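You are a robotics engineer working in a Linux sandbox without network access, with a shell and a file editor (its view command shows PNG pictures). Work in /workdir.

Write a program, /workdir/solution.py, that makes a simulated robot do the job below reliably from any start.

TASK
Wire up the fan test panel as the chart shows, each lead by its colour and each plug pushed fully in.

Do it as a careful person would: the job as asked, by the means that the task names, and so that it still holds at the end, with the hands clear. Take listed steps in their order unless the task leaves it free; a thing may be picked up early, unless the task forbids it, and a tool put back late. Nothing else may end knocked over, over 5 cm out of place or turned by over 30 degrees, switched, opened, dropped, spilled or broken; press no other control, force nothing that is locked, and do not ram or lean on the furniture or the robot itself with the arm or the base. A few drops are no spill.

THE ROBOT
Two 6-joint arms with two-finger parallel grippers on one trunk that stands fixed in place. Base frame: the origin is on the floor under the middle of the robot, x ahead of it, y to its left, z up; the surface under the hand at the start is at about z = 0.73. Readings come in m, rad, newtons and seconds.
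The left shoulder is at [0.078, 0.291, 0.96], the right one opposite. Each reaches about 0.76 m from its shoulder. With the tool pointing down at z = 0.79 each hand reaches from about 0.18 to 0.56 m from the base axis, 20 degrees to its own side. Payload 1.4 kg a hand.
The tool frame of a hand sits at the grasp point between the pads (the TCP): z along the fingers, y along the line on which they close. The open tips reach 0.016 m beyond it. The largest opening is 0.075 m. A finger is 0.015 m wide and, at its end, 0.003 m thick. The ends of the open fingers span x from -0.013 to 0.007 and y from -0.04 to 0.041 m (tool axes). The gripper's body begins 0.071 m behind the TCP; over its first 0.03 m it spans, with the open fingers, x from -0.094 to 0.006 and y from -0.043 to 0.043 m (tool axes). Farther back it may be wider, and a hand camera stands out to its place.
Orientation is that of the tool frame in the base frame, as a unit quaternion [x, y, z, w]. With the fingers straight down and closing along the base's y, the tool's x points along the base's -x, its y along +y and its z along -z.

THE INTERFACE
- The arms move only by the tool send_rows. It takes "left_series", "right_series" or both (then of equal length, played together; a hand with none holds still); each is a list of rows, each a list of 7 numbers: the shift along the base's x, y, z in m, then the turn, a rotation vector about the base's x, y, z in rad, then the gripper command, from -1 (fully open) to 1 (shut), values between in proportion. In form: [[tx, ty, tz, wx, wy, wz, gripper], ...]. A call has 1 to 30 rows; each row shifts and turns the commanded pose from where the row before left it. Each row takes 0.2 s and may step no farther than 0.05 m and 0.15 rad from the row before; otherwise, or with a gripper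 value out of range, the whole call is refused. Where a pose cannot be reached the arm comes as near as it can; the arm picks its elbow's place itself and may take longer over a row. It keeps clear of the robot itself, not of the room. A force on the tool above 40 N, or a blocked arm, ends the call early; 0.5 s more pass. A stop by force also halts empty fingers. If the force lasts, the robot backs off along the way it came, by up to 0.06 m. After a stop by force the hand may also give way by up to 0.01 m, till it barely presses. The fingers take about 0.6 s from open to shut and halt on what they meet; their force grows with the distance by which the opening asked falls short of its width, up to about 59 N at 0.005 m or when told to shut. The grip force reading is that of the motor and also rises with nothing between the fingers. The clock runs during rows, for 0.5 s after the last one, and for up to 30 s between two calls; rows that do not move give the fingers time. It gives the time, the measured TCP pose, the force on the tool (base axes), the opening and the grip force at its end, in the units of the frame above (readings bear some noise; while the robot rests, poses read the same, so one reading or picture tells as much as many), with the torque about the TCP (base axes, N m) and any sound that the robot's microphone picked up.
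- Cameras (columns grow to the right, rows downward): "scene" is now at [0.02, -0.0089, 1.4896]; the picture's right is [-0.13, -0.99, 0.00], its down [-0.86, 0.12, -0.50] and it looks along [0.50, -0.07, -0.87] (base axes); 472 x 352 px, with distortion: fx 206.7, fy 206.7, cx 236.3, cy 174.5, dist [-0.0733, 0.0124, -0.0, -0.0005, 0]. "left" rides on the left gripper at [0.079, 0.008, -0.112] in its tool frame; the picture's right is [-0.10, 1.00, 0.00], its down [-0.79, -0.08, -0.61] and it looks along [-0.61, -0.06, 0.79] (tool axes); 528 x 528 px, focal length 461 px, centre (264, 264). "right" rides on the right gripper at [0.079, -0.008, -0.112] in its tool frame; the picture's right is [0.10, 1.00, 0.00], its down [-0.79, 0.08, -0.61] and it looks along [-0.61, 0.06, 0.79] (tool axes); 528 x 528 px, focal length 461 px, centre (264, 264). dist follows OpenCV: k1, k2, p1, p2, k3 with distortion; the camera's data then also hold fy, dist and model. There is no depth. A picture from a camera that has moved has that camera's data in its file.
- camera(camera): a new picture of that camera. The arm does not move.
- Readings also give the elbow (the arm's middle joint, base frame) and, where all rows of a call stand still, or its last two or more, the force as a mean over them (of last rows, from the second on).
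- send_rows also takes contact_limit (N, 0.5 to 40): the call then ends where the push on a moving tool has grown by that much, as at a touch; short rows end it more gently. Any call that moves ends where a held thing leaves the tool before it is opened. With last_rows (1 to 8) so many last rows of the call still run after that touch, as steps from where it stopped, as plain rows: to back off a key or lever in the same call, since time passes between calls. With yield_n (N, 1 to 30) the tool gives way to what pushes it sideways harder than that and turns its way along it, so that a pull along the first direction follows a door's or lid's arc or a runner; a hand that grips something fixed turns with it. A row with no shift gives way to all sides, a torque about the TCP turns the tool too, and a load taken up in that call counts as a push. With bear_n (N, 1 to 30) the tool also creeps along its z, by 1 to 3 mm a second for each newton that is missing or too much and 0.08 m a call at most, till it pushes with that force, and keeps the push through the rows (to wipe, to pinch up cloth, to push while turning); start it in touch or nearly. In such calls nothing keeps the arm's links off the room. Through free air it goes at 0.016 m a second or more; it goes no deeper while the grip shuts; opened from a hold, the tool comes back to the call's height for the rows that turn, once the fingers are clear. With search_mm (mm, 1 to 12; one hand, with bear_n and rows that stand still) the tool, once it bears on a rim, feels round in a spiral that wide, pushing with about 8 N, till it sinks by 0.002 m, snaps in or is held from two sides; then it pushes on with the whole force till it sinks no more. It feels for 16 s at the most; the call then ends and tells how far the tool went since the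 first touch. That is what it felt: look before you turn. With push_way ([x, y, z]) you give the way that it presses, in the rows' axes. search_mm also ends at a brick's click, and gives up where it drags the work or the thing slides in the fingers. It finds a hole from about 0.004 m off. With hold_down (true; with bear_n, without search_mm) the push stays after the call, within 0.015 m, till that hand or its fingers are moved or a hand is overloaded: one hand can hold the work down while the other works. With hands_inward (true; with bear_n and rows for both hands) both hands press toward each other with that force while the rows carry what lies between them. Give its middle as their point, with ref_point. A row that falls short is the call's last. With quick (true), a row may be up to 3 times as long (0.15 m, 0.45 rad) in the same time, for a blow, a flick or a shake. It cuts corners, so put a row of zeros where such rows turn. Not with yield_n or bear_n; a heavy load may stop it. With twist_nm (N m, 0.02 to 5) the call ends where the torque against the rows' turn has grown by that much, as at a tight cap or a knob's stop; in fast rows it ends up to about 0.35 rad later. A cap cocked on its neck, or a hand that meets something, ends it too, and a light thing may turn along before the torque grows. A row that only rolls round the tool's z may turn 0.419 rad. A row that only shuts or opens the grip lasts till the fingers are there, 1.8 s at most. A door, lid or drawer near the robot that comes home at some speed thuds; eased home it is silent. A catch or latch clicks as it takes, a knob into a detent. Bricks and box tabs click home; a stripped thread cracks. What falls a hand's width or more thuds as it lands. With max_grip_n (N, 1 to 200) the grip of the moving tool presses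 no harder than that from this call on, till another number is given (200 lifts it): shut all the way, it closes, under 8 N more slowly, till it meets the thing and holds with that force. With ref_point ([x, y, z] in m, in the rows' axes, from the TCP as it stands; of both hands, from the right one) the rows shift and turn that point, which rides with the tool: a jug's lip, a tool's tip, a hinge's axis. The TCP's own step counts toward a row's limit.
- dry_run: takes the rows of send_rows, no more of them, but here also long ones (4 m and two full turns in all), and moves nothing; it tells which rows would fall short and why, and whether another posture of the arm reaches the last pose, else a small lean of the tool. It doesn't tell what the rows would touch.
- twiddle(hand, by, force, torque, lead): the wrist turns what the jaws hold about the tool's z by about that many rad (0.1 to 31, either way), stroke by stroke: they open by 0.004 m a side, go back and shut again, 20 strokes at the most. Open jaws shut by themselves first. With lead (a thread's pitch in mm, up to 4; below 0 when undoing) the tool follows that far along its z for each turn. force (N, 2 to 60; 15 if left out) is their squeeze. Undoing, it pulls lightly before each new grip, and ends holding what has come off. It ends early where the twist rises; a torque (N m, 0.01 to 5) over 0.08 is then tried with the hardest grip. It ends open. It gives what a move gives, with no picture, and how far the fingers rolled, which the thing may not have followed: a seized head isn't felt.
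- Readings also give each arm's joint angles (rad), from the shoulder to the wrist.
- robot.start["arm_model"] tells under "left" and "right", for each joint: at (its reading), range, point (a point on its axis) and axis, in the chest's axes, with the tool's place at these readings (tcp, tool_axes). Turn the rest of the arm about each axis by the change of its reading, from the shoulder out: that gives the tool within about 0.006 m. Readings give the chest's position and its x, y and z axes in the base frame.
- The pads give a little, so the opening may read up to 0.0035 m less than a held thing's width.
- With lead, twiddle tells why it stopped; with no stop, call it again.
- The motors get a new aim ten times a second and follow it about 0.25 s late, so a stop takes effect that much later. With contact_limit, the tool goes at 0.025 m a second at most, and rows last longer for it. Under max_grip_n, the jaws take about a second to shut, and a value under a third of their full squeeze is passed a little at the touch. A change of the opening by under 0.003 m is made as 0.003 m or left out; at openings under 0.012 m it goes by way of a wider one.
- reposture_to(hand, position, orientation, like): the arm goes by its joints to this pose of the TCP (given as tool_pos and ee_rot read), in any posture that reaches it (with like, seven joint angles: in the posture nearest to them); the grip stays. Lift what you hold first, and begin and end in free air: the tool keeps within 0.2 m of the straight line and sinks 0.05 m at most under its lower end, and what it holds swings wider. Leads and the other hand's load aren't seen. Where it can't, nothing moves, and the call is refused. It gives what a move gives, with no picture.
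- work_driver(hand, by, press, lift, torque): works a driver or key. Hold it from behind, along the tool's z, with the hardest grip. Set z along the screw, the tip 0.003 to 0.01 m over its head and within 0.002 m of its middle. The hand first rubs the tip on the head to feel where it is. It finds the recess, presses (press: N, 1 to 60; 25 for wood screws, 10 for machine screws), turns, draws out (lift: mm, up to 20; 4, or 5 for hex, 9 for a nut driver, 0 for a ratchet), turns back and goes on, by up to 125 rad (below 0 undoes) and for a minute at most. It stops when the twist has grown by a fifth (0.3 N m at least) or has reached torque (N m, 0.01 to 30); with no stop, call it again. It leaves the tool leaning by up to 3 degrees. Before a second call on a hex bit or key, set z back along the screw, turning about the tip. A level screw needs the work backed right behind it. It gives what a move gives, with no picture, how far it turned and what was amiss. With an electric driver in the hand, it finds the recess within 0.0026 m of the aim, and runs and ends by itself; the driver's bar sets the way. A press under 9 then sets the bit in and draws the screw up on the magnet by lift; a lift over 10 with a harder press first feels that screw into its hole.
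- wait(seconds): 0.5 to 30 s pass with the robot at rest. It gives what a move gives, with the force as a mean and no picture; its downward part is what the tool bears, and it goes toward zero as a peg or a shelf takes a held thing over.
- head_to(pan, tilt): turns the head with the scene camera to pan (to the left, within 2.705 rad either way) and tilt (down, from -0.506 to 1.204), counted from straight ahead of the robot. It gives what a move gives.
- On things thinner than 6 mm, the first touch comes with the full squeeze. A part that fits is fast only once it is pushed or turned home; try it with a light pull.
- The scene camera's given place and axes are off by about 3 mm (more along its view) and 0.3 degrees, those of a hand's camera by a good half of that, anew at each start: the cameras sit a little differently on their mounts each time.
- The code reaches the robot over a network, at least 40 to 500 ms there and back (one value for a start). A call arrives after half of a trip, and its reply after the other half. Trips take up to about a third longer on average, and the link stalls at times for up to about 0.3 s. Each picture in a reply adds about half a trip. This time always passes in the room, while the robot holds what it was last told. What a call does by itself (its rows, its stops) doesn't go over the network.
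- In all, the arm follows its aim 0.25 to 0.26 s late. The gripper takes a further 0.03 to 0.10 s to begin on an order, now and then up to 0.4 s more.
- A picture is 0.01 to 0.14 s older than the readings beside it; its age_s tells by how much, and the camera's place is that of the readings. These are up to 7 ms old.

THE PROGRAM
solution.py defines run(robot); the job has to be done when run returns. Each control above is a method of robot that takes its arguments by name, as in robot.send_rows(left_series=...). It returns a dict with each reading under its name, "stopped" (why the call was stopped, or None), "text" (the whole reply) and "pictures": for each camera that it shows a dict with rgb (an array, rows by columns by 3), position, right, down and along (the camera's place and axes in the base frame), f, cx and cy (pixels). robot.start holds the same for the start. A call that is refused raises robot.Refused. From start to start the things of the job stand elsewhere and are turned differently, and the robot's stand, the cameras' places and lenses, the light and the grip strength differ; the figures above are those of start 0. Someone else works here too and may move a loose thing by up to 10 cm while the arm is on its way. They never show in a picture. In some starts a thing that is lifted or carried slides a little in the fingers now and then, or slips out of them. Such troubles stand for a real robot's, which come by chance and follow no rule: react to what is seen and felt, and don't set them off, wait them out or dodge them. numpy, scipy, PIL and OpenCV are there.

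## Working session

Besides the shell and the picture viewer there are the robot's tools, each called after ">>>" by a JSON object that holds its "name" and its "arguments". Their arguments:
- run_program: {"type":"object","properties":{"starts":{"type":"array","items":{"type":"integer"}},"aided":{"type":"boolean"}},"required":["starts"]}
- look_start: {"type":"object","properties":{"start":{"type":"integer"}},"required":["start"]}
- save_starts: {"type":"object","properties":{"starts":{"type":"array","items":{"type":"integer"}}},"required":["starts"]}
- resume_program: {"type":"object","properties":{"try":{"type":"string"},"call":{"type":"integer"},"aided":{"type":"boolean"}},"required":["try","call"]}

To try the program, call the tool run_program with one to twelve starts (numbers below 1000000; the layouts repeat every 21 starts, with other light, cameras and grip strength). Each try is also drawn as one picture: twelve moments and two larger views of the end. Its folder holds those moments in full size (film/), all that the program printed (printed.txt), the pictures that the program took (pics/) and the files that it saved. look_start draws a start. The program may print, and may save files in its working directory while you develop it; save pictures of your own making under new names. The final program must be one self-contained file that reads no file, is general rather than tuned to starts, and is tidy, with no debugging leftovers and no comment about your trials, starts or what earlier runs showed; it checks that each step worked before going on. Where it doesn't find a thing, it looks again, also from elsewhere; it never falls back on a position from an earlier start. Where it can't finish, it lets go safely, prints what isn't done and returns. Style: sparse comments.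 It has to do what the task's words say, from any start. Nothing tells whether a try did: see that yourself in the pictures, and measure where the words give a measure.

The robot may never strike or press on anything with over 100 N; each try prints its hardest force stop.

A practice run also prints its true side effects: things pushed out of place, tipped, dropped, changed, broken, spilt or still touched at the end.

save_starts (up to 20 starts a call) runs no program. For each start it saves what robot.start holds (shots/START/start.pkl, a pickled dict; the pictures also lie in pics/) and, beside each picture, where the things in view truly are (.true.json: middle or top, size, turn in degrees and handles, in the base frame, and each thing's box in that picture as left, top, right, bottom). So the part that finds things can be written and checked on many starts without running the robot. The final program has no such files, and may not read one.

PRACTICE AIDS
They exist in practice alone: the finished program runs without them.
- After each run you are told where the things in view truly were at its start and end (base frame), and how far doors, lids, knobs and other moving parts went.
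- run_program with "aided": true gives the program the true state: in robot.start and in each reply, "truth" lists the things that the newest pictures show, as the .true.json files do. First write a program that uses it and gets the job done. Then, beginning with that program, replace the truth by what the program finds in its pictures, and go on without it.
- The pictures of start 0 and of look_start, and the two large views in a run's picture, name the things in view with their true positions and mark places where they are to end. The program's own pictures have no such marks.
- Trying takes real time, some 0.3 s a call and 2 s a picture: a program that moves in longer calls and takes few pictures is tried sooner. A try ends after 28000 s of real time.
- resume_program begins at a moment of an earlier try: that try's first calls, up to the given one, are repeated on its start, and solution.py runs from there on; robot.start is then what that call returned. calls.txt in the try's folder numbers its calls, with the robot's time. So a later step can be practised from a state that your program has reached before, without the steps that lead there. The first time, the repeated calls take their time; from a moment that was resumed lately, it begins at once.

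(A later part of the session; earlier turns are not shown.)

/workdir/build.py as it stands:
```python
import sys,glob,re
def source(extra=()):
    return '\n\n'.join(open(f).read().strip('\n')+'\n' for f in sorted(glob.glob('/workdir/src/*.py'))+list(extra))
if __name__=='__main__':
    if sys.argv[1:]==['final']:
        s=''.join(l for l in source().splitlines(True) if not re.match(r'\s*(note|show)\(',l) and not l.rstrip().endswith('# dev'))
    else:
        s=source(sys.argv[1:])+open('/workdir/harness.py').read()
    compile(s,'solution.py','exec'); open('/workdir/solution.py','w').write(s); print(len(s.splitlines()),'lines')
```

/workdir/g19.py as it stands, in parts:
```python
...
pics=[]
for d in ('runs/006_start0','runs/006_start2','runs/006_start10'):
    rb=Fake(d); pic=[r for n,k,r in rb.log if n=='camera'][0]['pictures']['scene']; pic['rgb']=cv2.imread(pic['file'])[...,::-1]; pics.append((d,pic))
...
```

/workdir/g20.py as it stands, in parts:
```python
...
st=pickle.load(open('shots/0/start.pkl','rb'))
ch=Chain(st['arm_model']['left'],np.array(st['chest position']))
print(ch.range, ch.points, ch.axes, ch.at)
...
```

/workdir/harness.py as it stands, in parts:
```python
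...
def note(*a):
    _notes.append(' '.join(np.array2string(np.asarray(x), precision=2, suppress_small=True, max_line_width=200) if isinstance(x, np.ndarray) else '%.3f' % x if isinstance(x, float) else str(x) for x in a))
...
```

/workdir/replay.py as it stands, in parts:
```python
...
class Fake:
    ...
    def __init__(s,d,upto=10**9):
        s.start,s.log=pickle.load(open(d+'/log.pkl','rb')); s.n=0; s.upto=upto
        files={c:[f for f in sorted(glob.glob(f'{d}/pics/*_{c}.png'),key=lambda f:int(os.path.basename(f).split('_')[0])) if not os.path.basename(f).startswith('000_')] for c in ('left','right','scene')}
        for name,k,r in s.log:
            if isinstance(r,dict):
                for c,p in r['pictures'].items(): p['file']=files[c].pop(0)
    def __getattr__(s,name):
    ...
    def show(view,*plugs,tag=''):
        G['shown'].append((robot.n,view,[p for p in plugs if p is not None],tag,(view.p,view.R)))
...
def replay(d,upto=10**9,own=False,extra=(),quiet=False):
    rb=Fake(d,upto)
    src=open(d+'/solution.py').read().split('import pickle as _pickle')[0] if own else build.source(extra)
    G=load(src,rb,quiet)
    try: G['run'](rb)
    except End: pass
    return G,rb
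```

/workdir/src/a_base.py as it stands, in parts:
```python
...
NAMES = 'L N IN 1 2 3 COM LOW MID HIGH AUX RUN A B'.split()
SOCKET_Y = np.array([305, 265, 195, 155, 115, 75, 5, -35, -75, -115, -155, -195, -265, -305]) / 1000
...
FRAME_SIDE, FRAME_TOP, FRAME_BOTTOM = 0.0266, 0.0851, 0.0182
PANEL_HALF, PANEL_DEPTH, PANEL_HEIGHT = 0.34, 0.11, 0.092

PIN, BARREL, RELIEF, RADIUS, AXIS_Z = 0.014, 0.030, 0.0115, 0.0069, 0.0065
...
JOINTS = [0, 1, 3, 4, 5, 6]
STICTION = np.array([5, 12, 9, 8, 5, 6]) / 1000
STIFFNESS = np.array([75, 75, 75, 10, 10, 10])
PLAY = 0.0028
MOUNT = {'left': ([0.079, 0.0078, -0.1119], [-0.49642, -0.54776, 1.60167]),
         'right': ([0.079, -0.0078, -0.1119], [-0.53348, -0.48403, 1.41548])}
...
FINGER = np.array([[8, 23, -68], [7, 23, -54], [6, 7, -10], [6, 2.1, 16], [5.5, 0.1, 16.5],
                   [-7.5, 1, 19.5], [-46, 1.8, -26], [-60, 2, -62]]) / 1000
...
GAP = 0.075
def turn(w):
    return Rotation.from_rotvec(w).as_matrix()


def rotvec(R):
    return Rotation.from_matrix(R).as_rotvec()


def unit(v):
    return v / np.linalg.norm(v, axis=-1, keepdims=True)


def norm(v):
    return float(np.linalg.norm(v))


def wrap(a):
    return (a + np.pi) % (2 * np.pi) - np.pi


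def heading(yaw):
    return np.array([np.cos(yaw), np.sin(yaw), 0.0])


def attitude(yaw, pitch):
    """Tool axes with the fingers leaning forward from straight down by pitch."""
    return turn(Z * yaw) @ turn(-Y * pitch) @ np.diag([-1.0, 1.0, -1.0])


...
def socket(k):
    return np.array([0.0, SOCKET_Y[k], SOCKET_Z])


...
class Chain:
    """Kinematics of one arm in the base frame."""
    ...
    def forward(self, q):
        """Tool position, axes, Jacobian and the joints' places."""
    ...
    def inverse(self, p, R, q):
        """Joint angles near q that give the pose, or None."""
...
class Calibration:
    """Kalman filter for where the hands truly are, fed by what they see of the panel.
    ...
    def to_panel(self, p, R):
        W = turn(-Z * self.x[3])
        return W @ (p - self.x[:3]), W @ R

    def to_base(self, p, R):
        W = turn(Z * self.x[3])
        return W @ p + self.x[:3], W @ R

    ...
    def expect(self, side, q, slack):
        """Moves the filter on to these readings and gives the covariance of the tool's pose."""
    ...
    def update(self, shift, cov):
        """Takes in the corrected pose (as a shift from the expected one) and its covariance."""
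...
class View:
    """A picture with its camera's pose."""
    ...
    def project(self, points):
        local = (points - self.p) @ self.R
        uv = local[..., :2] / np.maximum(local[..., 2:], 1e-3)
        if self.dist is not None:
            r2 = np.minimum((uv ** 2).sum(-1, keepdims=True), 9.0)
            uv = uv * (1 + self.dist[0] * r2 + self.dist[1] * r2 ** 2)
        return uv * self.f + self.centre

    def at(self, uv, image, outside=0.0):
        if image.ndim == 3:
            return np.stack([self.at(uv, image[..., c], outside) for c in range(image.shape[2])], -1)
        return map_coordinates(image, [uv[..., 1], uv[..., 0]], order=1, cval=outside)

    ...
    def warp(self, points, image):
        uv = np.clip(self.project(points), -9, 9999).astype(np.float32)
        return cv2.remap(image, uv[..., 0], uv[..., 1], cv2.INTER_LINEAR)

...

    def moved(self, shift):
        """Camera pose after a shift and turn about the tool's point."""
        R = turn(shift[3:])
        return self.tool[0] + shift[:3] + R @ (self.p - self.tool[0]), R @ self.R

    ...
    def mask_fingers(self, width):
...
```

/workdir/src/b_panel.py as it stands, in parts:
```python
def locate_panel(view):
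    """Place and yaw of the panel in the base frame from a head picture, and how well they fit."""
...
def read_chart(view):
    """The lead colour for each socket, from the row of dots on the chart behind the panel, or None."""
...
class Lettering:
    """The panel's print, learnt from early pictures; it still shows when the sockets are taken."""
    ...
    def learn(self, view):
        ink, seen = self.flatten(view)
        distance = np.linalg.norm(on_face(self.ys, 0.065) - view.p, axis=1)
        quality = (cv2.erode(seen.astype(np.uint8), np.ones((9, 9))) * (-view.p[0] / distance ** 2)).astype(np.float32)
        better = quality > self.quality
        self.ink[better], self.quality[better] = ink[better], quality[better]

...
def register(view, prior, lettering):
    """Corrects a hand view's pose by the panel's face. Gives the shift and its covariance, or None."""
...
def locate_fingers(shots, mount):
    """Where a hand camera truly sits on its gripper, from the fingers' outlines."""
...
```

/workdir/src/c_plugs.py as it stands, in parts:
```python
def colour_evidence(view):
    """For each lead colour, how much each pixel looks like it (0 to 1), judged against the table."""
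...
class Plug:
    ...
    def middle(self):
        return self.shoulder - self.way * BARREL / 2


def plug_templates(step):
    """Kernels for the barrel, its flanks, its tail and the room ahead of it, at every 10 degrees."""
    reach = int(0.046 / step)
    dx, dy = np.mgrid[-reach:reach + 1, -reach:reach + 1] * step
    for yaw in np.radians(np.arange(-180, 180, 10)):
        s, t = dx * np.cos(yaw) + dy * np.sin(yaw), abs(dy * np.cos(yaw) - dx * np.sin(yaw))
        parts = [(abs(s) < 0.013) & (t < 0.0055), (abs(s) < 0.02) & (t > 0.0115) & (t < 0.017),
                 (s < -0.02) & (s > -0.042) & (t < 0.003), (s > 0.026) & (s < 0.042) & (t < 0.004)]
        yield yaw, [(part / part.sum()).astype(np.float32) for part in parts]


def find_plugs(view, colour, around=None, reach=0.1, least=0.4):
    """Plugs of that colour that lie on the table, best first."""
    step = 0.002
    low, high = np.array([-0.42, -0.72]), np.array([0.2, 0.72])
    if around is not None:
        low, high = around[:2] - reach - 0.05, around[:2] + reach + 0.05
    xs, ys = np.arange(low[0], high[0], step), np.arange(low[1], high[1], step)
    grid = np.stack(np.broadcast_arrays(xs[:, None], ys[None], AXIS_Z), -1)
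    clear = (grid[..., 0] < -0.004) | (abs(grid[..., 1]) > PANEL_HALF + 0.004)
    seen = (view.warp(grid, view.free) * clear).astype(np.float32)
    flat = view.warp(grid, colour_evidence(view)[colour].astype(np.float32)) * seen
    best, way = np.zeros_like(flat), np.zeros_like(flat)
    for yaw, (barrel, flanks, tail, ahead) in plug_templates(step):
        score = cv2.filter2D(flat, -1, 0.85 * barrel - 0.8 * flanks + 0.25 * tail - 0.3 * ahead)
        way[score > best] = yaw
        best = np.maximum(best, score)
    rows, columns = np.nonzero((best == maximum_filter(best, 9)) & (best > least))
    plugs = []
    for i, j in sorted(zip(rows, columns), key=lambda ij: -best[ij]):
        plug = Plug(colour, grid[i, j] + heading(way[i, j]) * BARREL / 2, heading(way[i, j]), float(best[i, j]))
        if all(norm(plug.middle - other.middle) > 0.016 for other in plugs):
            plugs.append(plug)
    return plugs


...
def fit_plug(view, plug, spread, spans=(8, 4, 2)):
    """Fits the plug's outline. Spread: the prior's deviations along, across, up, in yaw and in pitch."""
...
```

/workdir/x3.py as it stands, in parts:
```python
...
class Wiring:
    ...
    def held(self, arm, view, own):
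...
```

```bash
cd /workdir && cat > src/d_arm.py <<'EOF'
class Setback(Exception):
    """A step did not work; the hand lets go safely and the plug is tried anew."""


def box_corners(low, high):
    return np.array(list(itertools.product(*zip(low, high))))


def hand_points(p, R, width):
    """Points on the fingers, the gripper's body and its camera."""
    edge = np.linspace(FINGER, np.roll(FINGER, 1, 0), 4, endpoint=False).reshape(-1, 3) + Y * width / 2
    body = np.array(list(itertools.product((-0.094, -0.044, 0.006), (-0.043, 0, 0.043), (-0.071, -0.11))))
    camera = box_corners([0.06, -0.03, -0.135], [0.1, 0.03, -0.1])
    return p + np.r_[edge, edge * [1, -1, 1], body, camera] @ R.T


def clearance(pose, width, boxes):
    points, boxes = hand_points(*pose, width)[:, None], np.array(boxes)
    outside = np.maximum(boxes[:, 0] - points, points - boxes[:, 1])
    return float((np.linalg.norm(np.maximum(outside, 0), axis=2) + np.minimum(outside.max(2), 0)).min())


def between(a, b, count):
    spin = rotvec(b[1] @ a[1].T)
    return [(a[0] + t * (b[0] - a[0]), turn(t * spin) @ a[1]) for t in np.linspace(0, 1, count + 1)[1:]]


class Arm:
    """One arm, steered by where its tool truly is in the panel's frame.

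    aim is what the joints are told, q what they read, push the part of the aim that makes force.
    """

    def __init__(self, robot, side, chain, calibration):
        self.robot, self.side, self.chain, self.calibration = robot, side, chain, calibration
        self.sign = 1 if side == 'left' else -1
        self.mount = np.array(MOUNT[side][0]), turn(MOUNT[side][1])
        self.play, self.swing = 0.0, chain.at[0]
        self.read(robot.start)
        self.aim, self.push, self.grip = self.q, np.zeros(6), GAP
        self.held = self.grasped = None
        self.parked = False

    def read(self, reply):
        q = np.array(reply[self.side + '_joint angles'])[JOINTS]
        tcp, _, jac, _ = self.chain.forward(q)
        error = np.array(reply[self.side + '_tool_pos']) - tcp
        self.q = q + jac[:3].T @ np.linalg.solve(jac[:3] @ jac[:3].T + 0.02 * np.eye(3), error)
        self.width = reply[self.side + '_gripper_width']
        self.force = np.array(reply[self.side + '_force'])
        self.play, self.swing = self.play_at(self.q), self.q[0]

    def play_at(self, q):
        return float(np.clip(self.play - (q[0] - self.swing) / PLAY, -1, 1))

    @property
    def lag(self):
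        return self.aim - self.push - self.q

    @property
    def slack(self):
        return np.array([self.play, np.clip(self.lag[1] / STICTION[1], -1, 1)])

    @property
    def pose(self):
        return self.calibration.pose(self.side, self.q, self.slack)

    def solve(self, p, R, margin=0.05):
        """Joint readings for a true pose; None if it is out of reach."""
        out = self.calibration.to_base(p, R)[0] - self.chain.points[0]
        seed = np.array([-np.arctan2(out[1], out[0]), 0.6, 1.3, 0.3, 1.57, 0.0])
        q = self.calibration.joints(self.side, p, R, seed, np.zeros(2))
        if q is None or (q < self.chain.range[:, 0] + margin).any() or (q > self.chain.range[:, 1] - margin).any():
            return None
        return q if q[2] > 0.2 + 2 * margin else None

    def lead(self, p, R, before):
        """Readings and the aim that bring the tool to rest at a pose, leading each joint by its stiction."""
        q = self.solve(p, R, margin=0.0)
        if q is not None:
            way = np.tanh((q - before) / 0.004)
            q = self.calibration.joints(self.side, p, R, q, np.array([self.play_at(q), way[1]]))
        if q is None:
            raise Setback('a pose is out of reach')
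        return q, q + STICTION * way

    def rows_to(self, aim, grip=None, step=0.045):
        (p0, R0), (p1, R1) = self.chain.forward(self.aim)[:2], self.chain.forward(aim)[:2]
        shift, spin = p1 - p0, rotvec(R1 @ R0.T)
        count = int(np.ceil(max(1, norm(shift) / step, norm(spin) / 0.14)))
        self.aim, self.grip, self.parked = aim, self.grip if grip is None else grip, False
        return [[*(shift / count).tolist(), *(spin / count).tolist(), 1 - 2 * self.grip / GAP] for _ in range(count)]

    def still(self, count):
        return [[0.0] * 6 + [1 - 2 * self.grip / GAP] for _ in range(count)]

    def rows(self, *poses, grip=None, step=0.045):
        aims, q = [], self.q
        for pose in poses:
            self.play, self.swing = self.play_at(q), q[0]
            q, aim = self.lead(*pose, q)
            aims.append(aim)
        self.push = np.zeros(6)
        return [row for aim in aims for row in self.rows_to(aim, grip, step)]

    def send(self, rows):
        """Gives why the rows were stopped, if they were, and what was heard."""
        heard = ''
        for k in range(0, len(rows), 30):
            reply = self.robot.send_rows(**{self.side + '_series': rows[k:k + 30]})
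            self.read(reply)
            heard += str(reply.get('heard', ''))
            if reply['stopped']:
                self.aim, self.push = self.q, np.zeros(6)
                break
        note('     ', self.side, 'at', self.pose[0] * 1000, 'lag', self.lag * 1000, 'F', self.force, 'w', self.width * 1000, heard)
        return reply['stopped'], heard

    def move(self, *poses, grip=None, step=0.045, settle=0):
        stopped, _ = self.send(self.rows(*poses, grip=grip, step=step) + self.still(settle))
        if stopped:
            raise Setback(stopped)

    def set_grip(self, grip):
        self.grip = grip
        self.send(self.still(1))

    def route(self, goal, boxes, start=None):
        """Poses that lead to the goal and keep the hand off the boxes."""
        start, width = start or self.pose, max(self.width, self.grip)
        least = min(0.012, clearance(start, width, boxes), clearance(goal, width, boxes)) - 0.002
        for back, up in ((0, 0), (0.03, 0.02), (0.05, 0.05), (0, 0.08), (0.05, 0.12)):
            poses = [(p + [-back, 0, up], R) for p, R in (start, goal) if up] + [goal]
            path = [pose for a, b in zip([start] + poses, poses) for pose in between(a, b, 2 + int(norm(a[0] - b[0]) / 0.02))]
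            if (all(clearance(pose, width, boxes) > least for pose in path)
                    and all(self.solve(*pose, margin=0.0) is not None for pose in poses + path[::4])):
                return poses
        raise Setback('no free way for the hand')

    @property
    def tip(self):
        """Where the held plug's pin ends."""
        p, R = self.pose
        return p + R @ self.held.tip

    def tip_jacobian(self):
        _, R, jac, _ = self.chain.forward(self.q)
        return turn(-Z * self.calibration.x[3]) @ (jac[:3] + np.cross(jac[3:].T, R @ self.held.tip).T)

    def press(self, forces, base=None):
        """Pushes the held plug toward the panel by loading the soft joints, one row for each force."""
        base = self.aim - self.push if base is None else base
        per_newton, rows = self.tip_jacobian()[0] / STIFFNESS, []
        for force in forces:
            self.push = per_newton * force
            rows += self.rows_to(base + self.push)
        return self.send(rows)

    def steer(self, goal, tolerance, tries):
        """Nudges the shoulder and the wrist till the pin will meet the face at the goal."""
        for attempt in range(tries + 1):
            jac, tip = self.tip_jacobian(), self.tip
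            slope = np.zeros(2) if self.push.any() else jac[1:, 3] / jac[0, 3]
            error = (goal - tip)[1:] + slope * tip[0]
            note('steer', (tip - goal) * 1000, 'error', error * 1000)
            if abs(error).max() < tolerance or attempt == tries:
                return norm(error)
            joints, aim = [1, 4], self.aim.copy()
            changes = np.linalg.solve(jac[1:, joints] - np.outer(slope, jac[0, joints]), error)
            for j, change, own in zip(joints, changes, error[::-1]):
                if abs(own) > 0.7 * tolerance:
                    way = np.sign(change)
                    aim[j] = self.q[j] + self.push[j] + change + way * max(0.9 * STICTION[j], way * self.lag[j])
            if self.send(self.rows_to(aim))[0]:
                raise Setback('stopped in front of the socket')

    def shoot(self):
        picture = self.robot.camera(camera=self.side)['pictures'][self.side]
        read = View(picture)
        R = Rotation.from_matrix(read.R @ turn(MOUNT[self.side][1]).T).as_matrix()
        q = self.chain.inverse(read.p - R @ MOUNT[self.side][0], R, self.q)
        self.q = self.q if q is None else q
        return picture, self.width, self.q, self.slack

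    def look(self, lettering, shot=None):
        """A view from the hand; the panel in it corrects the calibration."""
        picture, width, q, slack = shot or self.shoot()
        prior = self.calibration.expect(self.side, q, slack)
        p, R = self.calibration.pose(self.side, q, slack)
        view = View(picture, p + R @ self.mount[0], R @ self.mount[1])
        view.tool = p, R
        view.mask_fingers(width)
        result = register(view, prior, lettering)
        if result:
            self.calibration.update(*result)
        note(self.side, 'look', result and np.r_[result[0][:3] * 1000, np.degrees(result[0][3:])], 'at', view.tool[0] * 1000)
        return view
EOF
python3 - <<'EOF'
import re
s=open('/workdir/src/c_plugs.py').read()
s=s.replace('''        return self.shoulder - self.way * BARREL / 2
''','''        return self.shoulder - self.way * BARREL / 2

    @property
    def tip(self):
        return self.shoulder + self.way * PIN

    def out_of(self, p, R):
        return Plug(self.colour, p + R @ self.shoulder, R @ self.way, self.score)

    def into(self, p, R):
        return Plug(self.colour, (self.shoulder - p) @ R, self.way @ R, self.score)
''')
s=s.replace('''def find_plugs(view, colour, around=None, reach=0.1, least=0.4):
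    """Plugs of that colour that lie on the table, best first."""
    step = 0.002
    low, high = np.array([-0.42, -0.72]), np.array([0.2, 0.72])
    if around is not None:
        low, high = around[:2] - reach - 0.05, around[:2] + reach + 0.05
    xs, ys = np.arange(low[0], high[0], step), np.arange(low[1], high[1], step)
    grid = np.stack(np.broadcast_arrays(xs[:, None], ys[None], AXIS_Z), -1)
    clear = (grid[..., 0] < -0.004) | (abs(grid[..., 1]) > PANEL_HALF + 0.004)
    seen = (view.warp(grid, view.free) * clear).astype(np.float32)
    flat = view.warp(grid, colour_evidence(view)[colour].astype(np.float32)) * seen
    best, way = np.zeros_like(flat), np.zeros_like(flat)
    for yaw, (barrel, flanks, tail, ahead) in plug_templates(step):
        score = cv2.filter2D(flat, -1, 0.85 * barrel - 0.8 * flanks + 0.25 * tail - 0.3 * ahead)
        way[score > best] = yaw
        best = np.maximum(best, score)
''','''def table_grid(around, reach, step):
    xs, ys = (np.arange(middle - half, middle + half, step) for middle, half in zip(around, np.broadcast_to(reach, 2)))
    return np.stack(np.broadcast_arrays(xs[:, None], ys[None], AXIS_Z), -1)


def find_plugs(view, colour, boxes, around, reach, least=0.4):
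    """Plugs of that colour that lie on the table, best first. The boxes hide what is behind them."""
    step = 0.002
    grid = table_grid(around, np.add(reach, 0.04), step)
    seen = view.warp(grid, view.free)
    for low, high in boxes:
        seen[view.blocked(grid, low, high)] = 0
    flat = view.warp(grid, colour_evidence(view)[colour].astype(np.float32)) * seen
    best, way = np.zeros_like(flat), np.zeros_like(flat)
    for yaw, (barrel, flanks, tail, ahead) in plug_templates(step):
        score = cv2.filter2D(flat, -1, 0.85 * barrel - 0.8 * flanks + 0.25 * tail - 0.3 * ahead)
        way[score > best] = yaw
        best = np.maximum(best, score)
    bare = (np.linalg.norm(view.chroma, axis=-1) < 0.17) & (view.light < 0.3) & (view.light > -0.55)
    share = gaussian_filter(view.warp(grid, bare.astype(np.float32)) * seen, 12) / (gaussian_filter(seen, 12) + 0.01)
    best *= np.clip((share - 0.3) / 0.25, 0, 1)
''')
open('/workdir/src/c_plugs.py','w').write(s)
s=open('/workdir/src/a_base.py').read()
s=s.replace('''    def moved(self, shift):''','''    def blocked(self, points, low, high):
        """Whether a box lies between the camera and each point."""
        rays = points - self.p + 1e-9
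        a, b = (low - self.p) / rays, (high - self.p) / rays
        return np.maximum(np.minimum(a, b).max(-1), 0) < np.minimum(np.maximum(a, b).min(-1), 1)

    def moved(self, shift):''')
s=s.replace('''PANEL_HALF, PANEL_DEPTH, PANEL_HEIGHT = 0.34, 0.11, 0.092
''','''# The panel's case and the parts on top of it.
PANEL = [np.array([[0, -0.34, 0], [0.11, 0.34, 0.092]]), np.array([[0.017, -0.33, 0], [0.11, 0.33, 0.155]])]
''')
open('/workdir/src/a_base.py','w').write(s)
EOF
cat > src/e_task.py <<'EOF'
PITCH = np.radians(34)
# The tool's point lies this far behind a plug's shoulder and above its axis.
HOLD_BACK, HOLD_UP = 0.032, 0.0105
OPENING = 0.026
CARRY_Z = 0.085
CORD_REACH = 0.3
TOUCH = 2.5


def grasp_pose(plug, up=0.0, pitch=PITCH):
    p = plug.shoulder - heading(plug.yaw) * HOLD_BACK
    return np.r_[p[:2], AXIS_Z + HOLD_UP + up], attitude(plug.yaw, pitch)


def plug_pose(held, tip):
    """The tool's pose in which the held plug points at the panel with its pin ending there."""
    R = attitude(0, PITCH)
    R = turn(np.cross(R @ held.way, X)) @ R
    return tip - R @ held.tip, R


def plug_box(k):
    return socket(k) + np.array([[-BARREL - RELIEF, -0.008, -0.008], [0, 0.008, 0.008]])


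class Wiring:
    def __init__(self, robot):
        self.robot = robot
        chest = np.array(robot.start['chest position'])
        chains = {side: Chain(robot.start['arm_model'][side], chest) for side in ('left', 'right')}
        self.calibration = Calibration(chains)
        self.arms = [Arm(robot, side, chain, self.calibration) for side, chain in chains.items()]
        self.lettering = Lettering()
        self.chart = None
        self.taken, self.done = set(), set()
        self.places = {}

    @property
    def boxes(self):
        return PANEL + [plug_box(k) for k in self.taken]

    # Looking around

    def together(self, rows, settle=0):
        count = max(map(len, rows)) + settle
        reply = self.robot.send_rows(**{arm.side + '_series': own + arm.still(count - len(own))
                                        for arm, own in zip(self.arms, rows)})
        for arm in self.arms:
            arm.read(reply)
            if reply['stopped']:
                arm.aim = arm.q

    def rest_joints(self, arm):
        return arm.chain.inverse(np.array([0.25, 0.47 * arm.sign, 1.02]), attitude(0, 0), arm.chain.at)

    def park(self, arm):
        if not arm.parked:
            goal = self.calibration.pose(arm.side, self.rest_joints(arm), np.zeros(2))
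            arm.move(*arm.route(goal, self.boxes))
            arm.parked = True

    def use(self, arm):
        for other in self.arms:
            if other is not arm:
                self.park(other)

    def head_view(self):
        view = View(self.robot.camera(camera='scene')['pictures']['scene'])
        view.p, view.R = self.calibration.to_panel(view.p, view.R)
        return view

    def find_panel(self):
        self.together([arm.rows_to(self.rest_joints(arm)) for arm in self.arms])
        for pan, tilt in ((0.0, 0.9), (0.2, 0.8), (-0.2, 0.8), (0.0, 0.7), (0.35, 0.9), (0.1, 1.0)):
            self.robot.head_to(pan=pan, tilt=tilt)
            view = View(self.robot.camera(camera='scene')['pictures']['scene'])
            score, origin, yaw = locate_panel(view)
            note('panel', score, origin * 1000, yaw)
            self.calibration.x[:4] = *origin, yaw
            view.p, view.R = self.calibration.to_panel(view.p, view.R)
            self.chart = read_chart(view) if score > 0.1 else None
            if self.chart:
                return self.note_places(view)
        raise Setback('the panel or its chart was not found')

    def note_places(self, view):
        """Rough places of the loose plugs from a head picture."""
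        for arm in self.arms:
            hand = view.project(hand_points(*arm.pose, arm.width)).astype(np.int32)
            cv2.fillConvexPoly(view.free, cv2.convexHull(hand), 0)
        for colour in {self.chart[k] for k in range(len(NAMES)) if k not in self.taken}:
            self.places[colour] = find_plugs(view, colour, self.boxes, (-0.1, 0), (0.22, 0.58), least=0.15)[:4]
            note(colour, *[np.r_[plug.middle[:2] * 1000, np.degrees(plug.yaw), plug.score] for plug in self.places[colour]])
        show(view, *[plug for plugs in self.places.values() for plug in plugs[:2]], tag='scene')

    def calibrate(self):
        """Both hands look at the panel from a few sides."""
        shots = {arm: [] for arm in self.arms}
        middle = -self.calibration.x[1]
        for x, y, z, pitch, grip in ((-0.15, 0.25, 0.15, 30, GAP), (-0.15, 0.14, 0.17, 15, 0), (-0.11, 0.2, 0.09, 30, 0)):
            self.together([arm.rows((np.array([x, y * arm.sign + middle / 2, z]), attitude(0, np.radians(pitch))), grip=grip)
                           for arm in self.arms], settle=2)
            for arm, own in shots.items():
                own.append(arm.shoot())
                if len(own) == 2:
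                    arm.mount = locate_fingers([shot[:2] for shot in own], arm.mount)
                for shot in [] if len(own) < 2 else own if len(own) == 2 else own[-1:]:
                    self.look(arm, shot)

    def look(self, arm, shot=None):
        view = arm.look(self.lettering, shot)
        if view.registered and len(view.empty) >= 3 and not self.taken and not arm.held:
            self.lettering.learn(view)
        show(view)
        return view

    def overview_pose(self, arm, place):
        out = self.calibration.to_base(place, np.eye(3))[0] - arm.chain.points[0]
        for share, pitch, back in itertools.product((0, 0.5), (0, 10, 20), (0.03, 0.07)):
            yaw = share * np.arctan2(out[1], out[0])
            p = place - heading(yaw) * (back + 0.003 * pitch)
            pose = np.array([min(p[0], -0.1), p[1], 0.15]), attitude(yaw, np.radians(pitch))
            if arm.solve(*pose) is not None and clearance(pose, GAP, self.boxes) > 0.015:
                return pose
        return None

    def overview(self, arms, place):
        """A view from above by the first of these arms that gets there."""
        for arm in arms:
            pose = self.overview_pose(arm, place)
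            if pose:
                self.use(arm)
                arm.move(*arm.route(pose, self.boxes), grip=GAP, settle=1)
                return self.look(arm)
        return None

    def lying(self, view, colour, around, reach):
        fits = [fit_plug(view, rough, [.01, .005, .001, .2, .03]) for rough in find_plugs(view, colour, self.boxes, around, reach)[:5]]
        plugs = []
        for plug in sorted(filter(None, fits), key=lambda plug: -plug.score):
            note('  candidate', plug.middle * 1000, np.degrees(plug.yaw), plug.score)
            if plug.score > 0.55 and all(norm(plug.middle - other.middle) > 0.012 for other in plugs):
                plugs.append(plug)
        show(view, *plugs, tag='lying ' + colour)
        return plugs

    def nearest_arms(self, place):
        side = self.calibration.to_base(place, np.eye(3))[0][1]
        return sorted(self.arms, key=lambda arm: -arm.sign * side)

    def search_places(self, colour):
        """Where to look for a lead's plugs: where they last were, where the head sees them, then everywhere."""
        for fresh in (False, True):
            if fresh:
                for arm in self.arms:
                    self.park(arm)
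                self.note_places(self.head_view())
            hints = list(self.places[colour])
            while hints:
                near = [plug for plug in hints if norm(plug.middle - hints[0].middle) < 0.12][:2]
                hints = [plug for plug in hints if plug not in near]
                yield np.mean([plug.middle for plug in near], 0), near
        for y, x in itertools.product(np.arange(0.5, -0.51, -0.2), (-0.06, -0.2)):
            yield np.array([x, y, AXIS_Z]), []

    def spot(self, colour, sockets):
        for place, hints in self.search_places(colour):
            arms = self.nearest_arms(place)
            if hints:
                plug, k = self.pairing([Plug(colour, hint.shoulder, X) for hint in hints], sockets)
                arms.sort(key=lambda arm: not (self.can_pick(arm, plug) and self.can_insert(arm, k)))
            view = self.overview(arms, place)
            plugs = self.lying(view, colour, place, 0.17)[:len(sockets)] if view else []
            if plugs:
                self.places[colour] = plugs + [old for old in self.places[colour] if norm(old.middle - place) > 0.12]
                return plugs
        raise Setback(f'no loose {colour} plug was found')

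    # Planning

    def can_insert(self, arm, k):
        poses = (socket(k) + [x - HOLD_BACK, 0, HOLD_UP] for x in (0.004, -0.04))
        return all(arm.solve(p, attitude(0, PITCH), margin=0.12) is not None for p in poses)

    def can_pick(self, arm, plug, pitch=PITCH):
        return (clearance(grasp_pose(plug, 0, pitch), OPENING, self.boxes) > 0.004
                and all(arm.solve(*grasp_pose(plug, up, pitch), margin=0.08) is not None for up in (0, 0.06)))

    def pairing(self, plugs, sockets):
        """Which plug goes first, and where. The ends stay uncrossed if the cord allows it."""
        plugs, sockets = sorted(plugs, key=lambda plug: -plug.middle[1]), sorted(sockets)
        if len(plugs) == 2 and len(sockets) == 2:
            first = int(plugs[0].middle[1] + plugs[1].middle[1] > SOCKET_Y[sockets].sum())
            if norm(plugs[1 - first].shoulder - socket(sockets[first])) < CORD_REACH:
                return plugs[first], sockets[first]
        return min(itertools.product(plugs, sockets), key=lambda pair: norm(pair[0].shoulder - socket(pair[1])))

    def free_spot(self, colour, giver, pitch, k):
        """A clear place on the table from which a plug can be taken to socket k."""
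        takers = [arm for arm in self.arms if self.can_insert(arm, k)]
        spots = []
        for x, y in itertools.product(np.arange(-0.17, -0.05, 0.02), np.arange(-0.34, 0.35, 0.02)):
            plug = Plug(colour, np.array([x, y, AXIS_Z]), X)
            around = [Plug(colour, plug.shoulder + [0.01, dy, 0], heading(yaw)) for dy, yaw in ((0.02, -0.2), (-0.02, 0.2))]
            if abs(y - SOCKET_Y[k]) < 0.36 and self.can_pick(giver, plug, pitch) and any(
                    all(self.can_pick(taker, near) for near in around) for taker in takers):
                spots.append(plug)
        if not spots:
            raise Setback('no place to put the plug down')
        nearest = min(spots, key=lambda plug: norm(plug.shoulder - socket(k) + 0.1 * X))
        spots = [plug for plug in spots if abs(plug.shoulder[1] - nearest.shoulder[1]) < 0.17]
        view = self.overview([giver], np.mean([plug.middle for plug in spots], 0))
        if view is None:
            return nearest
        clutter = np.max([np.where(view.free > 0, own, 0.3) for own in colour_evidence(view).values()], 0)

        def cost(plug):
            patch = table_grid(plug.middle - 0.005 * X, (0.035, 0.025), 0.002) * [1, 1, 0.4]
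            return view.at(view.project(patch), clutter, 0.3).mean() + 0.1 * norm(plug.shoulder - nearest.shoulder)

        best = min(spots, key=cost)
        show(view, best, tag='spot')
        return best

    # Handling

    def pick(self, arm, plug, pitch=PITCH):
        self.use(arm)
        way = arm.route(grasp_pose(plug, 0.07, pitch), self.boxes)
        for attempt in range(3):
            arm.move(*way, grasp_pose(plug, 0.025, pitch), grip=OPENING, settle=1)
            view = self.look(arm)
            fit = fit_plug(view, plug, [.01, .005, .0007, .2, .02], (14, 8, 4, 2))
            show(view, fit, tag='hover')
            if fit is None or fit.score < 0.5:
                raise Setback('the plug is not where it was seen')
            note('hover', fit.score, (fit.shoulder - plug.shoulder) * 1000, np.degrees(wrap(fit.yaw - plug.yaw)))
            settled = norm(fit.shoulder - plug.shoulder) < 0.007 and abs(wrap(fit.yaw - plug.yaw)) < 0.12
            plug, way = fit, []
            if settled:
                break
        arm.move(grasp_pose(plug, 0.012, pitch), grasp_pose(plug, 0, pitch), step=0.012)
        note('down', (arm.pose[0] - grasp_pose(plug, 0, pitch)[0]) * 1000)
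        show(self.look(arm), plug, tag='down')  # dev
        own = plug.into(*arm.pose)
        arm.set_grip(0)
        arm.held = arm.grasped = Plug(plug.colour, own.shoulder * [1, 0, 1], unit(own.way * [1, 0, 1]))
        if not 0.0105 < arm.width < 0.0133:
            raise Setback(f'the grip reads {arm.width * 1000:.1f} mm')
        p, R = arm.pose
        arm.move((np.r_[p[:2], CARRY_Z], R), step=0.03)
        self.check_held(arm)

    def check_held(self, arm):
        """Looks at the plug in the hand, since it may have slid."""
        view = self.look(arm)
        guess = arm.grasped.out_of(*view.tool)
        fit = fit_plug(view, guess, [.0007, .0005, .001, .01, .03], (6, 3, 2))
        if fit is None or fit.score < 0.75:
            wide = fit_plug(view, guess, [.006, .0007, .003, .02, .15], (16, 8, 4, 2))
            note('wide fit', wide and wide.score, fit and fit.score)
            if wide and wide.score > (fit.score + 0.15 if fit else 0.5):
                fit, arm.grasped = wide, wide.into(*view.tool)
        show(view, fit, tag='held')
        if arm.width < 0.009:
            raise Setback('the plug has left the fingers')
        if fit and fit.score > 0.4:
            arm.held = fit.into(*view.tool)
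        note('held', fit and fit.score, arm.held.shoulder * 1000, arm.held.way, 'tip', arm.tip * 1000)
        return view

    def carry(self, arm, goal):
        """Takes the held plug over the wired leads to a little above and behind the goal."""
        p, R = arm.pose
        start = (np.array([min(p[0], -0.1), p[1], CARRY_Z]), R)
        above = np.array([min(goal[0][0], -0.1), goal[0][1], CARRY_Z]), goal[1]
        return [start] + arm.route(above, self.boxes, start)

    def put_down(self, arm, spot, pitch):
        goal = grasp_pose(spot, 0.001, pitch)
        arm.move(*self.carry(arm, goal), grasp_pose(spot, 0.03, pitch), goal, step=0.03)
        self.let_go(arm)
        self.places[spot.colour].insert(0, spot)

    def let_go(self, arm):
        p, R = arm.pose
        arm.held = None
        arm.grip = OPENING - 0.002
        arm.send(arm.rows_to(arm.q) + arm.still(2))
        arm.move((p + R @ [0.008, 0, -0.02], R), (p + [-0.02, 0, 0.05], R), step=0.025, settle=1)

    def approach(self, arm, k):
        """Ends with the pin just before the socket, the shoulder's backlash taken up the way the push will load it."""
        goal = plug_pose(arm.held, socket(k) + [-0.006, 0, -0.003])
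        out = self.calibration.to_base(*goal)[0] - arm.chain.points[0]
        side = np.sign(out[1])
        return [(goal[0] + [-0.03, 0.005 * side, 0.01], goal[1]), (goal[0] + [-0.008, 0.004 * side, 0], goal[1]), goal]

    def slide_held(self, arm, view, distance):
        """Moves the estimate of the held plug along the line of sight, where the picture tells least."""
        ray = arm.tip - view.p
        shift = (ray / ray[0] * distance) @ arm.pose[1]
        arm.held, arm.grasped = (Plug(plug.colour, plug.shoulder + shift, plug.way) for plug in (arm.held, arm.grasped))

    def enter(self, arm, k):
        """Gets the pin into the socket's mouth."""
        poses = self.approach(arm, k)
        arm.move(*self.carry(arm, poses[0]), *poses, step=0.03)
        for offset in ([0, 0], [0, 0], [0, 1.8], [0, -1.8], [1.8, 0], [-1.8, 0]):
            goal = socket(k) + np.r_[0, offset] / 1000
            self.check_held(arm)
            arm.steer(goal, 0.0007, 3)
            arm.press([TOUCH])
            view = self.check_held(arm)
            if arm.tip[0] < -0.0015:
                arm.press([2 * TOUCH, 2 * TOUCH, TOUCH])
                self.slide_held(arm, view, max(0.0, -arm.tip[0]))
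            arm.steer(goal, 0.0008, 3)
            touched = arm.tip[0]
            for forces, sunk, short in (([7, 12], 0.0045, 0.0028), ([15], 0.0048, 1)):
                stopped, heard = arm.press(forces)
                gain = arm.tip[0] - touched + 0.003 * bool(stopped)
                note('test', forces, 'gain', gain * 1000, 'tip', (arm.tip - socket(k)) * 1000)
                if gain > sunk or 'snap' in heard:
                    return 'snap' in heard
                if gain < short:
                    break
            self.slide_held(arm, view, 0.0005 - touched)
            arm.press([7, TOUCH])
            arm.move(*self.approach(arm, k)[1:])
        raise Setback('the pin did not find the socket')

    def seat(self, arm, k, snapped):
        """Pushes harder and harder till the plug snaps in, then once more."""
        for force in (21, 24, 27, 30, 34, 34):
            base = arm.lead(*plug_pose(arm.held, socket(k) + X * min(arm.tip[0], PIN)), arm.q)[0]
            start = norm(arm.push) / norm(arm.tip_jacobian()[0] / STIFFNESS)
            _, heard = arm.press([*np.arange(start + 5, force, 5), force, force, force, *np.arange(force - 6, 0, -6), 1], base)
            note('seat', force, 'tip', (arm.tip - socket(k)) * 1000, heard)
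            if snapped:
                return True
            snapped = 'snap' in heard
        return snapped

    def seated_gap(self, view, k):
        """How far the plug at socket k stands off the face; None if there is none."""
        fit = fit_plug(view, Plug(self.chart[k], socket(k), X), [.004, .0004, .0004, .02, .02], (10, 5, 2))
        show(view, fit, tag='seated')
        note('seated', NAMES[k], fit and (fit.score, (fit.shoulder - socket(k)) * 1000))
        return None if fit is None or fit.score < 0.5 else -fit.shoulder[0]

    def fetch(self, colour, sockets):
        """Takes a plug of that colour with an arm that reaches its socket, by way of the table if need be."""
        wanted = None
        for _ in range(4):
            plugs = self.spot(colour, sockets)
            plug, k = self.pairing(plugs, sockets)
            if wanted:
                plug, k = min(plugs, key=lambda plug: norm(plug.shoulder - wanted[0].shoulder)), wanted[1]
            note('PLAN', colour, NAMES[k], plug.shoulder * 1000, np.degrees(plug.yaw))
            self.places[colour].remove(plug)
            for arm in sorted(self.nearest_arms((plug.middle + socket(k)) / 2), key=lambda arm: arm.parked):
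                if self.can_insert(arm, k) and self.can_pick(arm, plug):
                    self.pick(arm, plug)
                    return arm, k
            ways = [(arm, pitch) for pitch in (PITCH, 0.25, 0.0) for arm in self.nearest_arms(plug.middle)
                    if self.can_pick(arm, plug, pitch)]
            if not ways:
                raise Setback('no hand gets at the plug')
            arm, pitch = ways[0]
            wanted = self.free_spot(colour, arm, pitch, k), k
            self.pick(arm, plug, pitch)
            self.put_down(arm, wanted[0], pitch)
        raise Setback('the plug did not get within reach')

    def connect(self, colour, sockets):
        arm, k = self.fetch(colour, sockets)
        snapped = self.enter(arm, k)
        self.taken.add(k)
        snapped = self.seat(arm, k, snapped)
        self.let_go(arm)
        gap = self.seated_gap(self.look(arm), k)
        if snapped:
            self.done.add(k)
        note('RESULT', NAMES[k], snapped, gap)

    def recover(self):
        """Lays down whatever a hand holds and lifts the hand."""
        for arm in self.arms:
            if arm.held:
                p, R = arm.pose
                if p[2] > 0.03 and arm.width > 0.004:
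                    back = np.r_[min(p[0], -0.13), p[1:]]
                    arm.move((back, R), (np.r_[back[:2], AXIS_Z + HOLD_UP + 0.002], R), step=0.03)
                self.places[arm.held.colour].insert(0, arm.held.out_of(*arm.pose))
                self.let_go(arm)
            elif arm.pose[0][2] < 0.08:
                p, R = arm.pose
                arm.move((np.r_[p[:2], 0.09], R))

    def open_sockets(self, colour):
        return [k for k, own in enumerate(self.chart) if own == colour and k not in self.taken]

    def order(self):
        return ['red', 'green', 'white', 'black', 'blue', 'orange', 'yellow']

    def work(self):
        self.find_panel()
        self.calibrate()
        for colour in self.order():
            for attempt in range(5):
                if not self.open_sockets(colour):
                    break
                try:
                    self.connect(colour, self.open_sockets(colour))
                except Setback as setback:
                    note('SETBACK', colour, setback)
                    try:
                        self.recover()
                    except Setback as setback:
                        note('SETBACK in recovery', setback)
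            show(self.head_view(), tag='after ' + colour)  # dev
        for arm in self.arms:
            self.park(arm)
        show(self.head_view(), tag='end')  # dev


def run(robot):
    job = Wiring(robot)
    try:
        job.work()
    except Setback as setback:
        print('Stopped:', setback)
    missing = [name for k, name in enumerate(NAMES) if k not in job.done]
    print('Not done: ' + ', '.join(missing) if missing else 'All leads are wired.')
EOF
python3 build.py && python3 - <<'EOF'
from replay import *
import time
t=time.time()
G,rb=replay('runs/006_start2',upto=14)
print(time.time()-t)
EOF
```

```text
1389 lines
#3 panel 0.2689136 [548.  -2. 730.] 0.000
#3 chart 5.6967883 [0.01 0.03 0.03 0.   0.03 0.04 0.02 0.   0.01 0.01 0.04 0.   0.07 0.  ] [  28. -113.   30.    0.   82.  168. -114.    0.   82.  171.   55.   30.   53.   39.] [0.66 0.47 0.73 0.   0.6  0.44 0.55 0.   0.56 0.44 0.64 0.03 0.55 0.03] [-0.67 -0.64 -0.67  0.   -0.24 -0.63 -0.63  0.   -0.23 -0.63 -0.41 -1.18 -0.39 -0.89]
#3 black [-94.     8.   -20.     0.88] [-68.    72.   -20.     0.86] [-360.    366.     80.      0.48] [-290.   -320.   -170.      0.41]
#3 green [-152.   140.   -10.     0.8] [-164.     74.    -10.      0.79] [-290.     94.      0.      0.23] [-358.    168.   -170.      0.23]
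#3 red [-100.    292.      0.      0.86] [-106.    224.      0.      0.85] [-288.   308.   180.     0.3] [-278.    230.    180.      0.26]
#3 blue [-150.   -206.     30.      0.85] [-116.   -266.     30.      0.85] [-334.  -306.   -60.     0.3] [-324.   -256.   -160.      0.24]
#3 white [-70.   -34.     0.     0.91] [ -64.   -102.      0.      0.88] [-346.    390.     90.      0.72] [-344.    368.    -80.      0.71]
#3 orange [-194.   -378.      0.      0.75] [-206.   -314.    180.      0.56] [-192.   -410.    -90.      0.17]
#3 yellow [-90.   394.   -10.     0.79] [-70.   460.   -10.     0.76] [-258.    516.    180.      0.27] [-284.    498.   -140.      0.27]
#8 left look [-5.85 -0.7   0.25  2.49  0.53 -1.45] at [-154.45  247.65  154.48]
#8 left look [ 1.36  0.73 -0.1   0.16  0.06  0.06] at [-154.52  142.19  170.51]
#9 right look [-6.9   3.75  8.32  3.18 -4.15 -5.04] at [-155.17 -246.77  168.29]
#9 right look [-1.63  2.61 -4.73 -0.51 -0.1   0.  ] at [-155.64 -135.91  173.69]
#11 left look [ 0.63 -0.05 -0.42  0.05 -0.03  0.05] at [-109.72  199.56   89.58]
#12 right look [ 1.04 -1.1  -1.52  0.03 -0.05 -0.02] at [-109.43 -202.95   88.39]
#13       right at [-110.25 -203.01   87.27] lag [-908.28 -377.21 -441.72 1232.33 -134.13 -775.4 ] F [0.  1.2 1.4] w 0.000 
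replay ends at 13 send_rows
7.519753694534302
```

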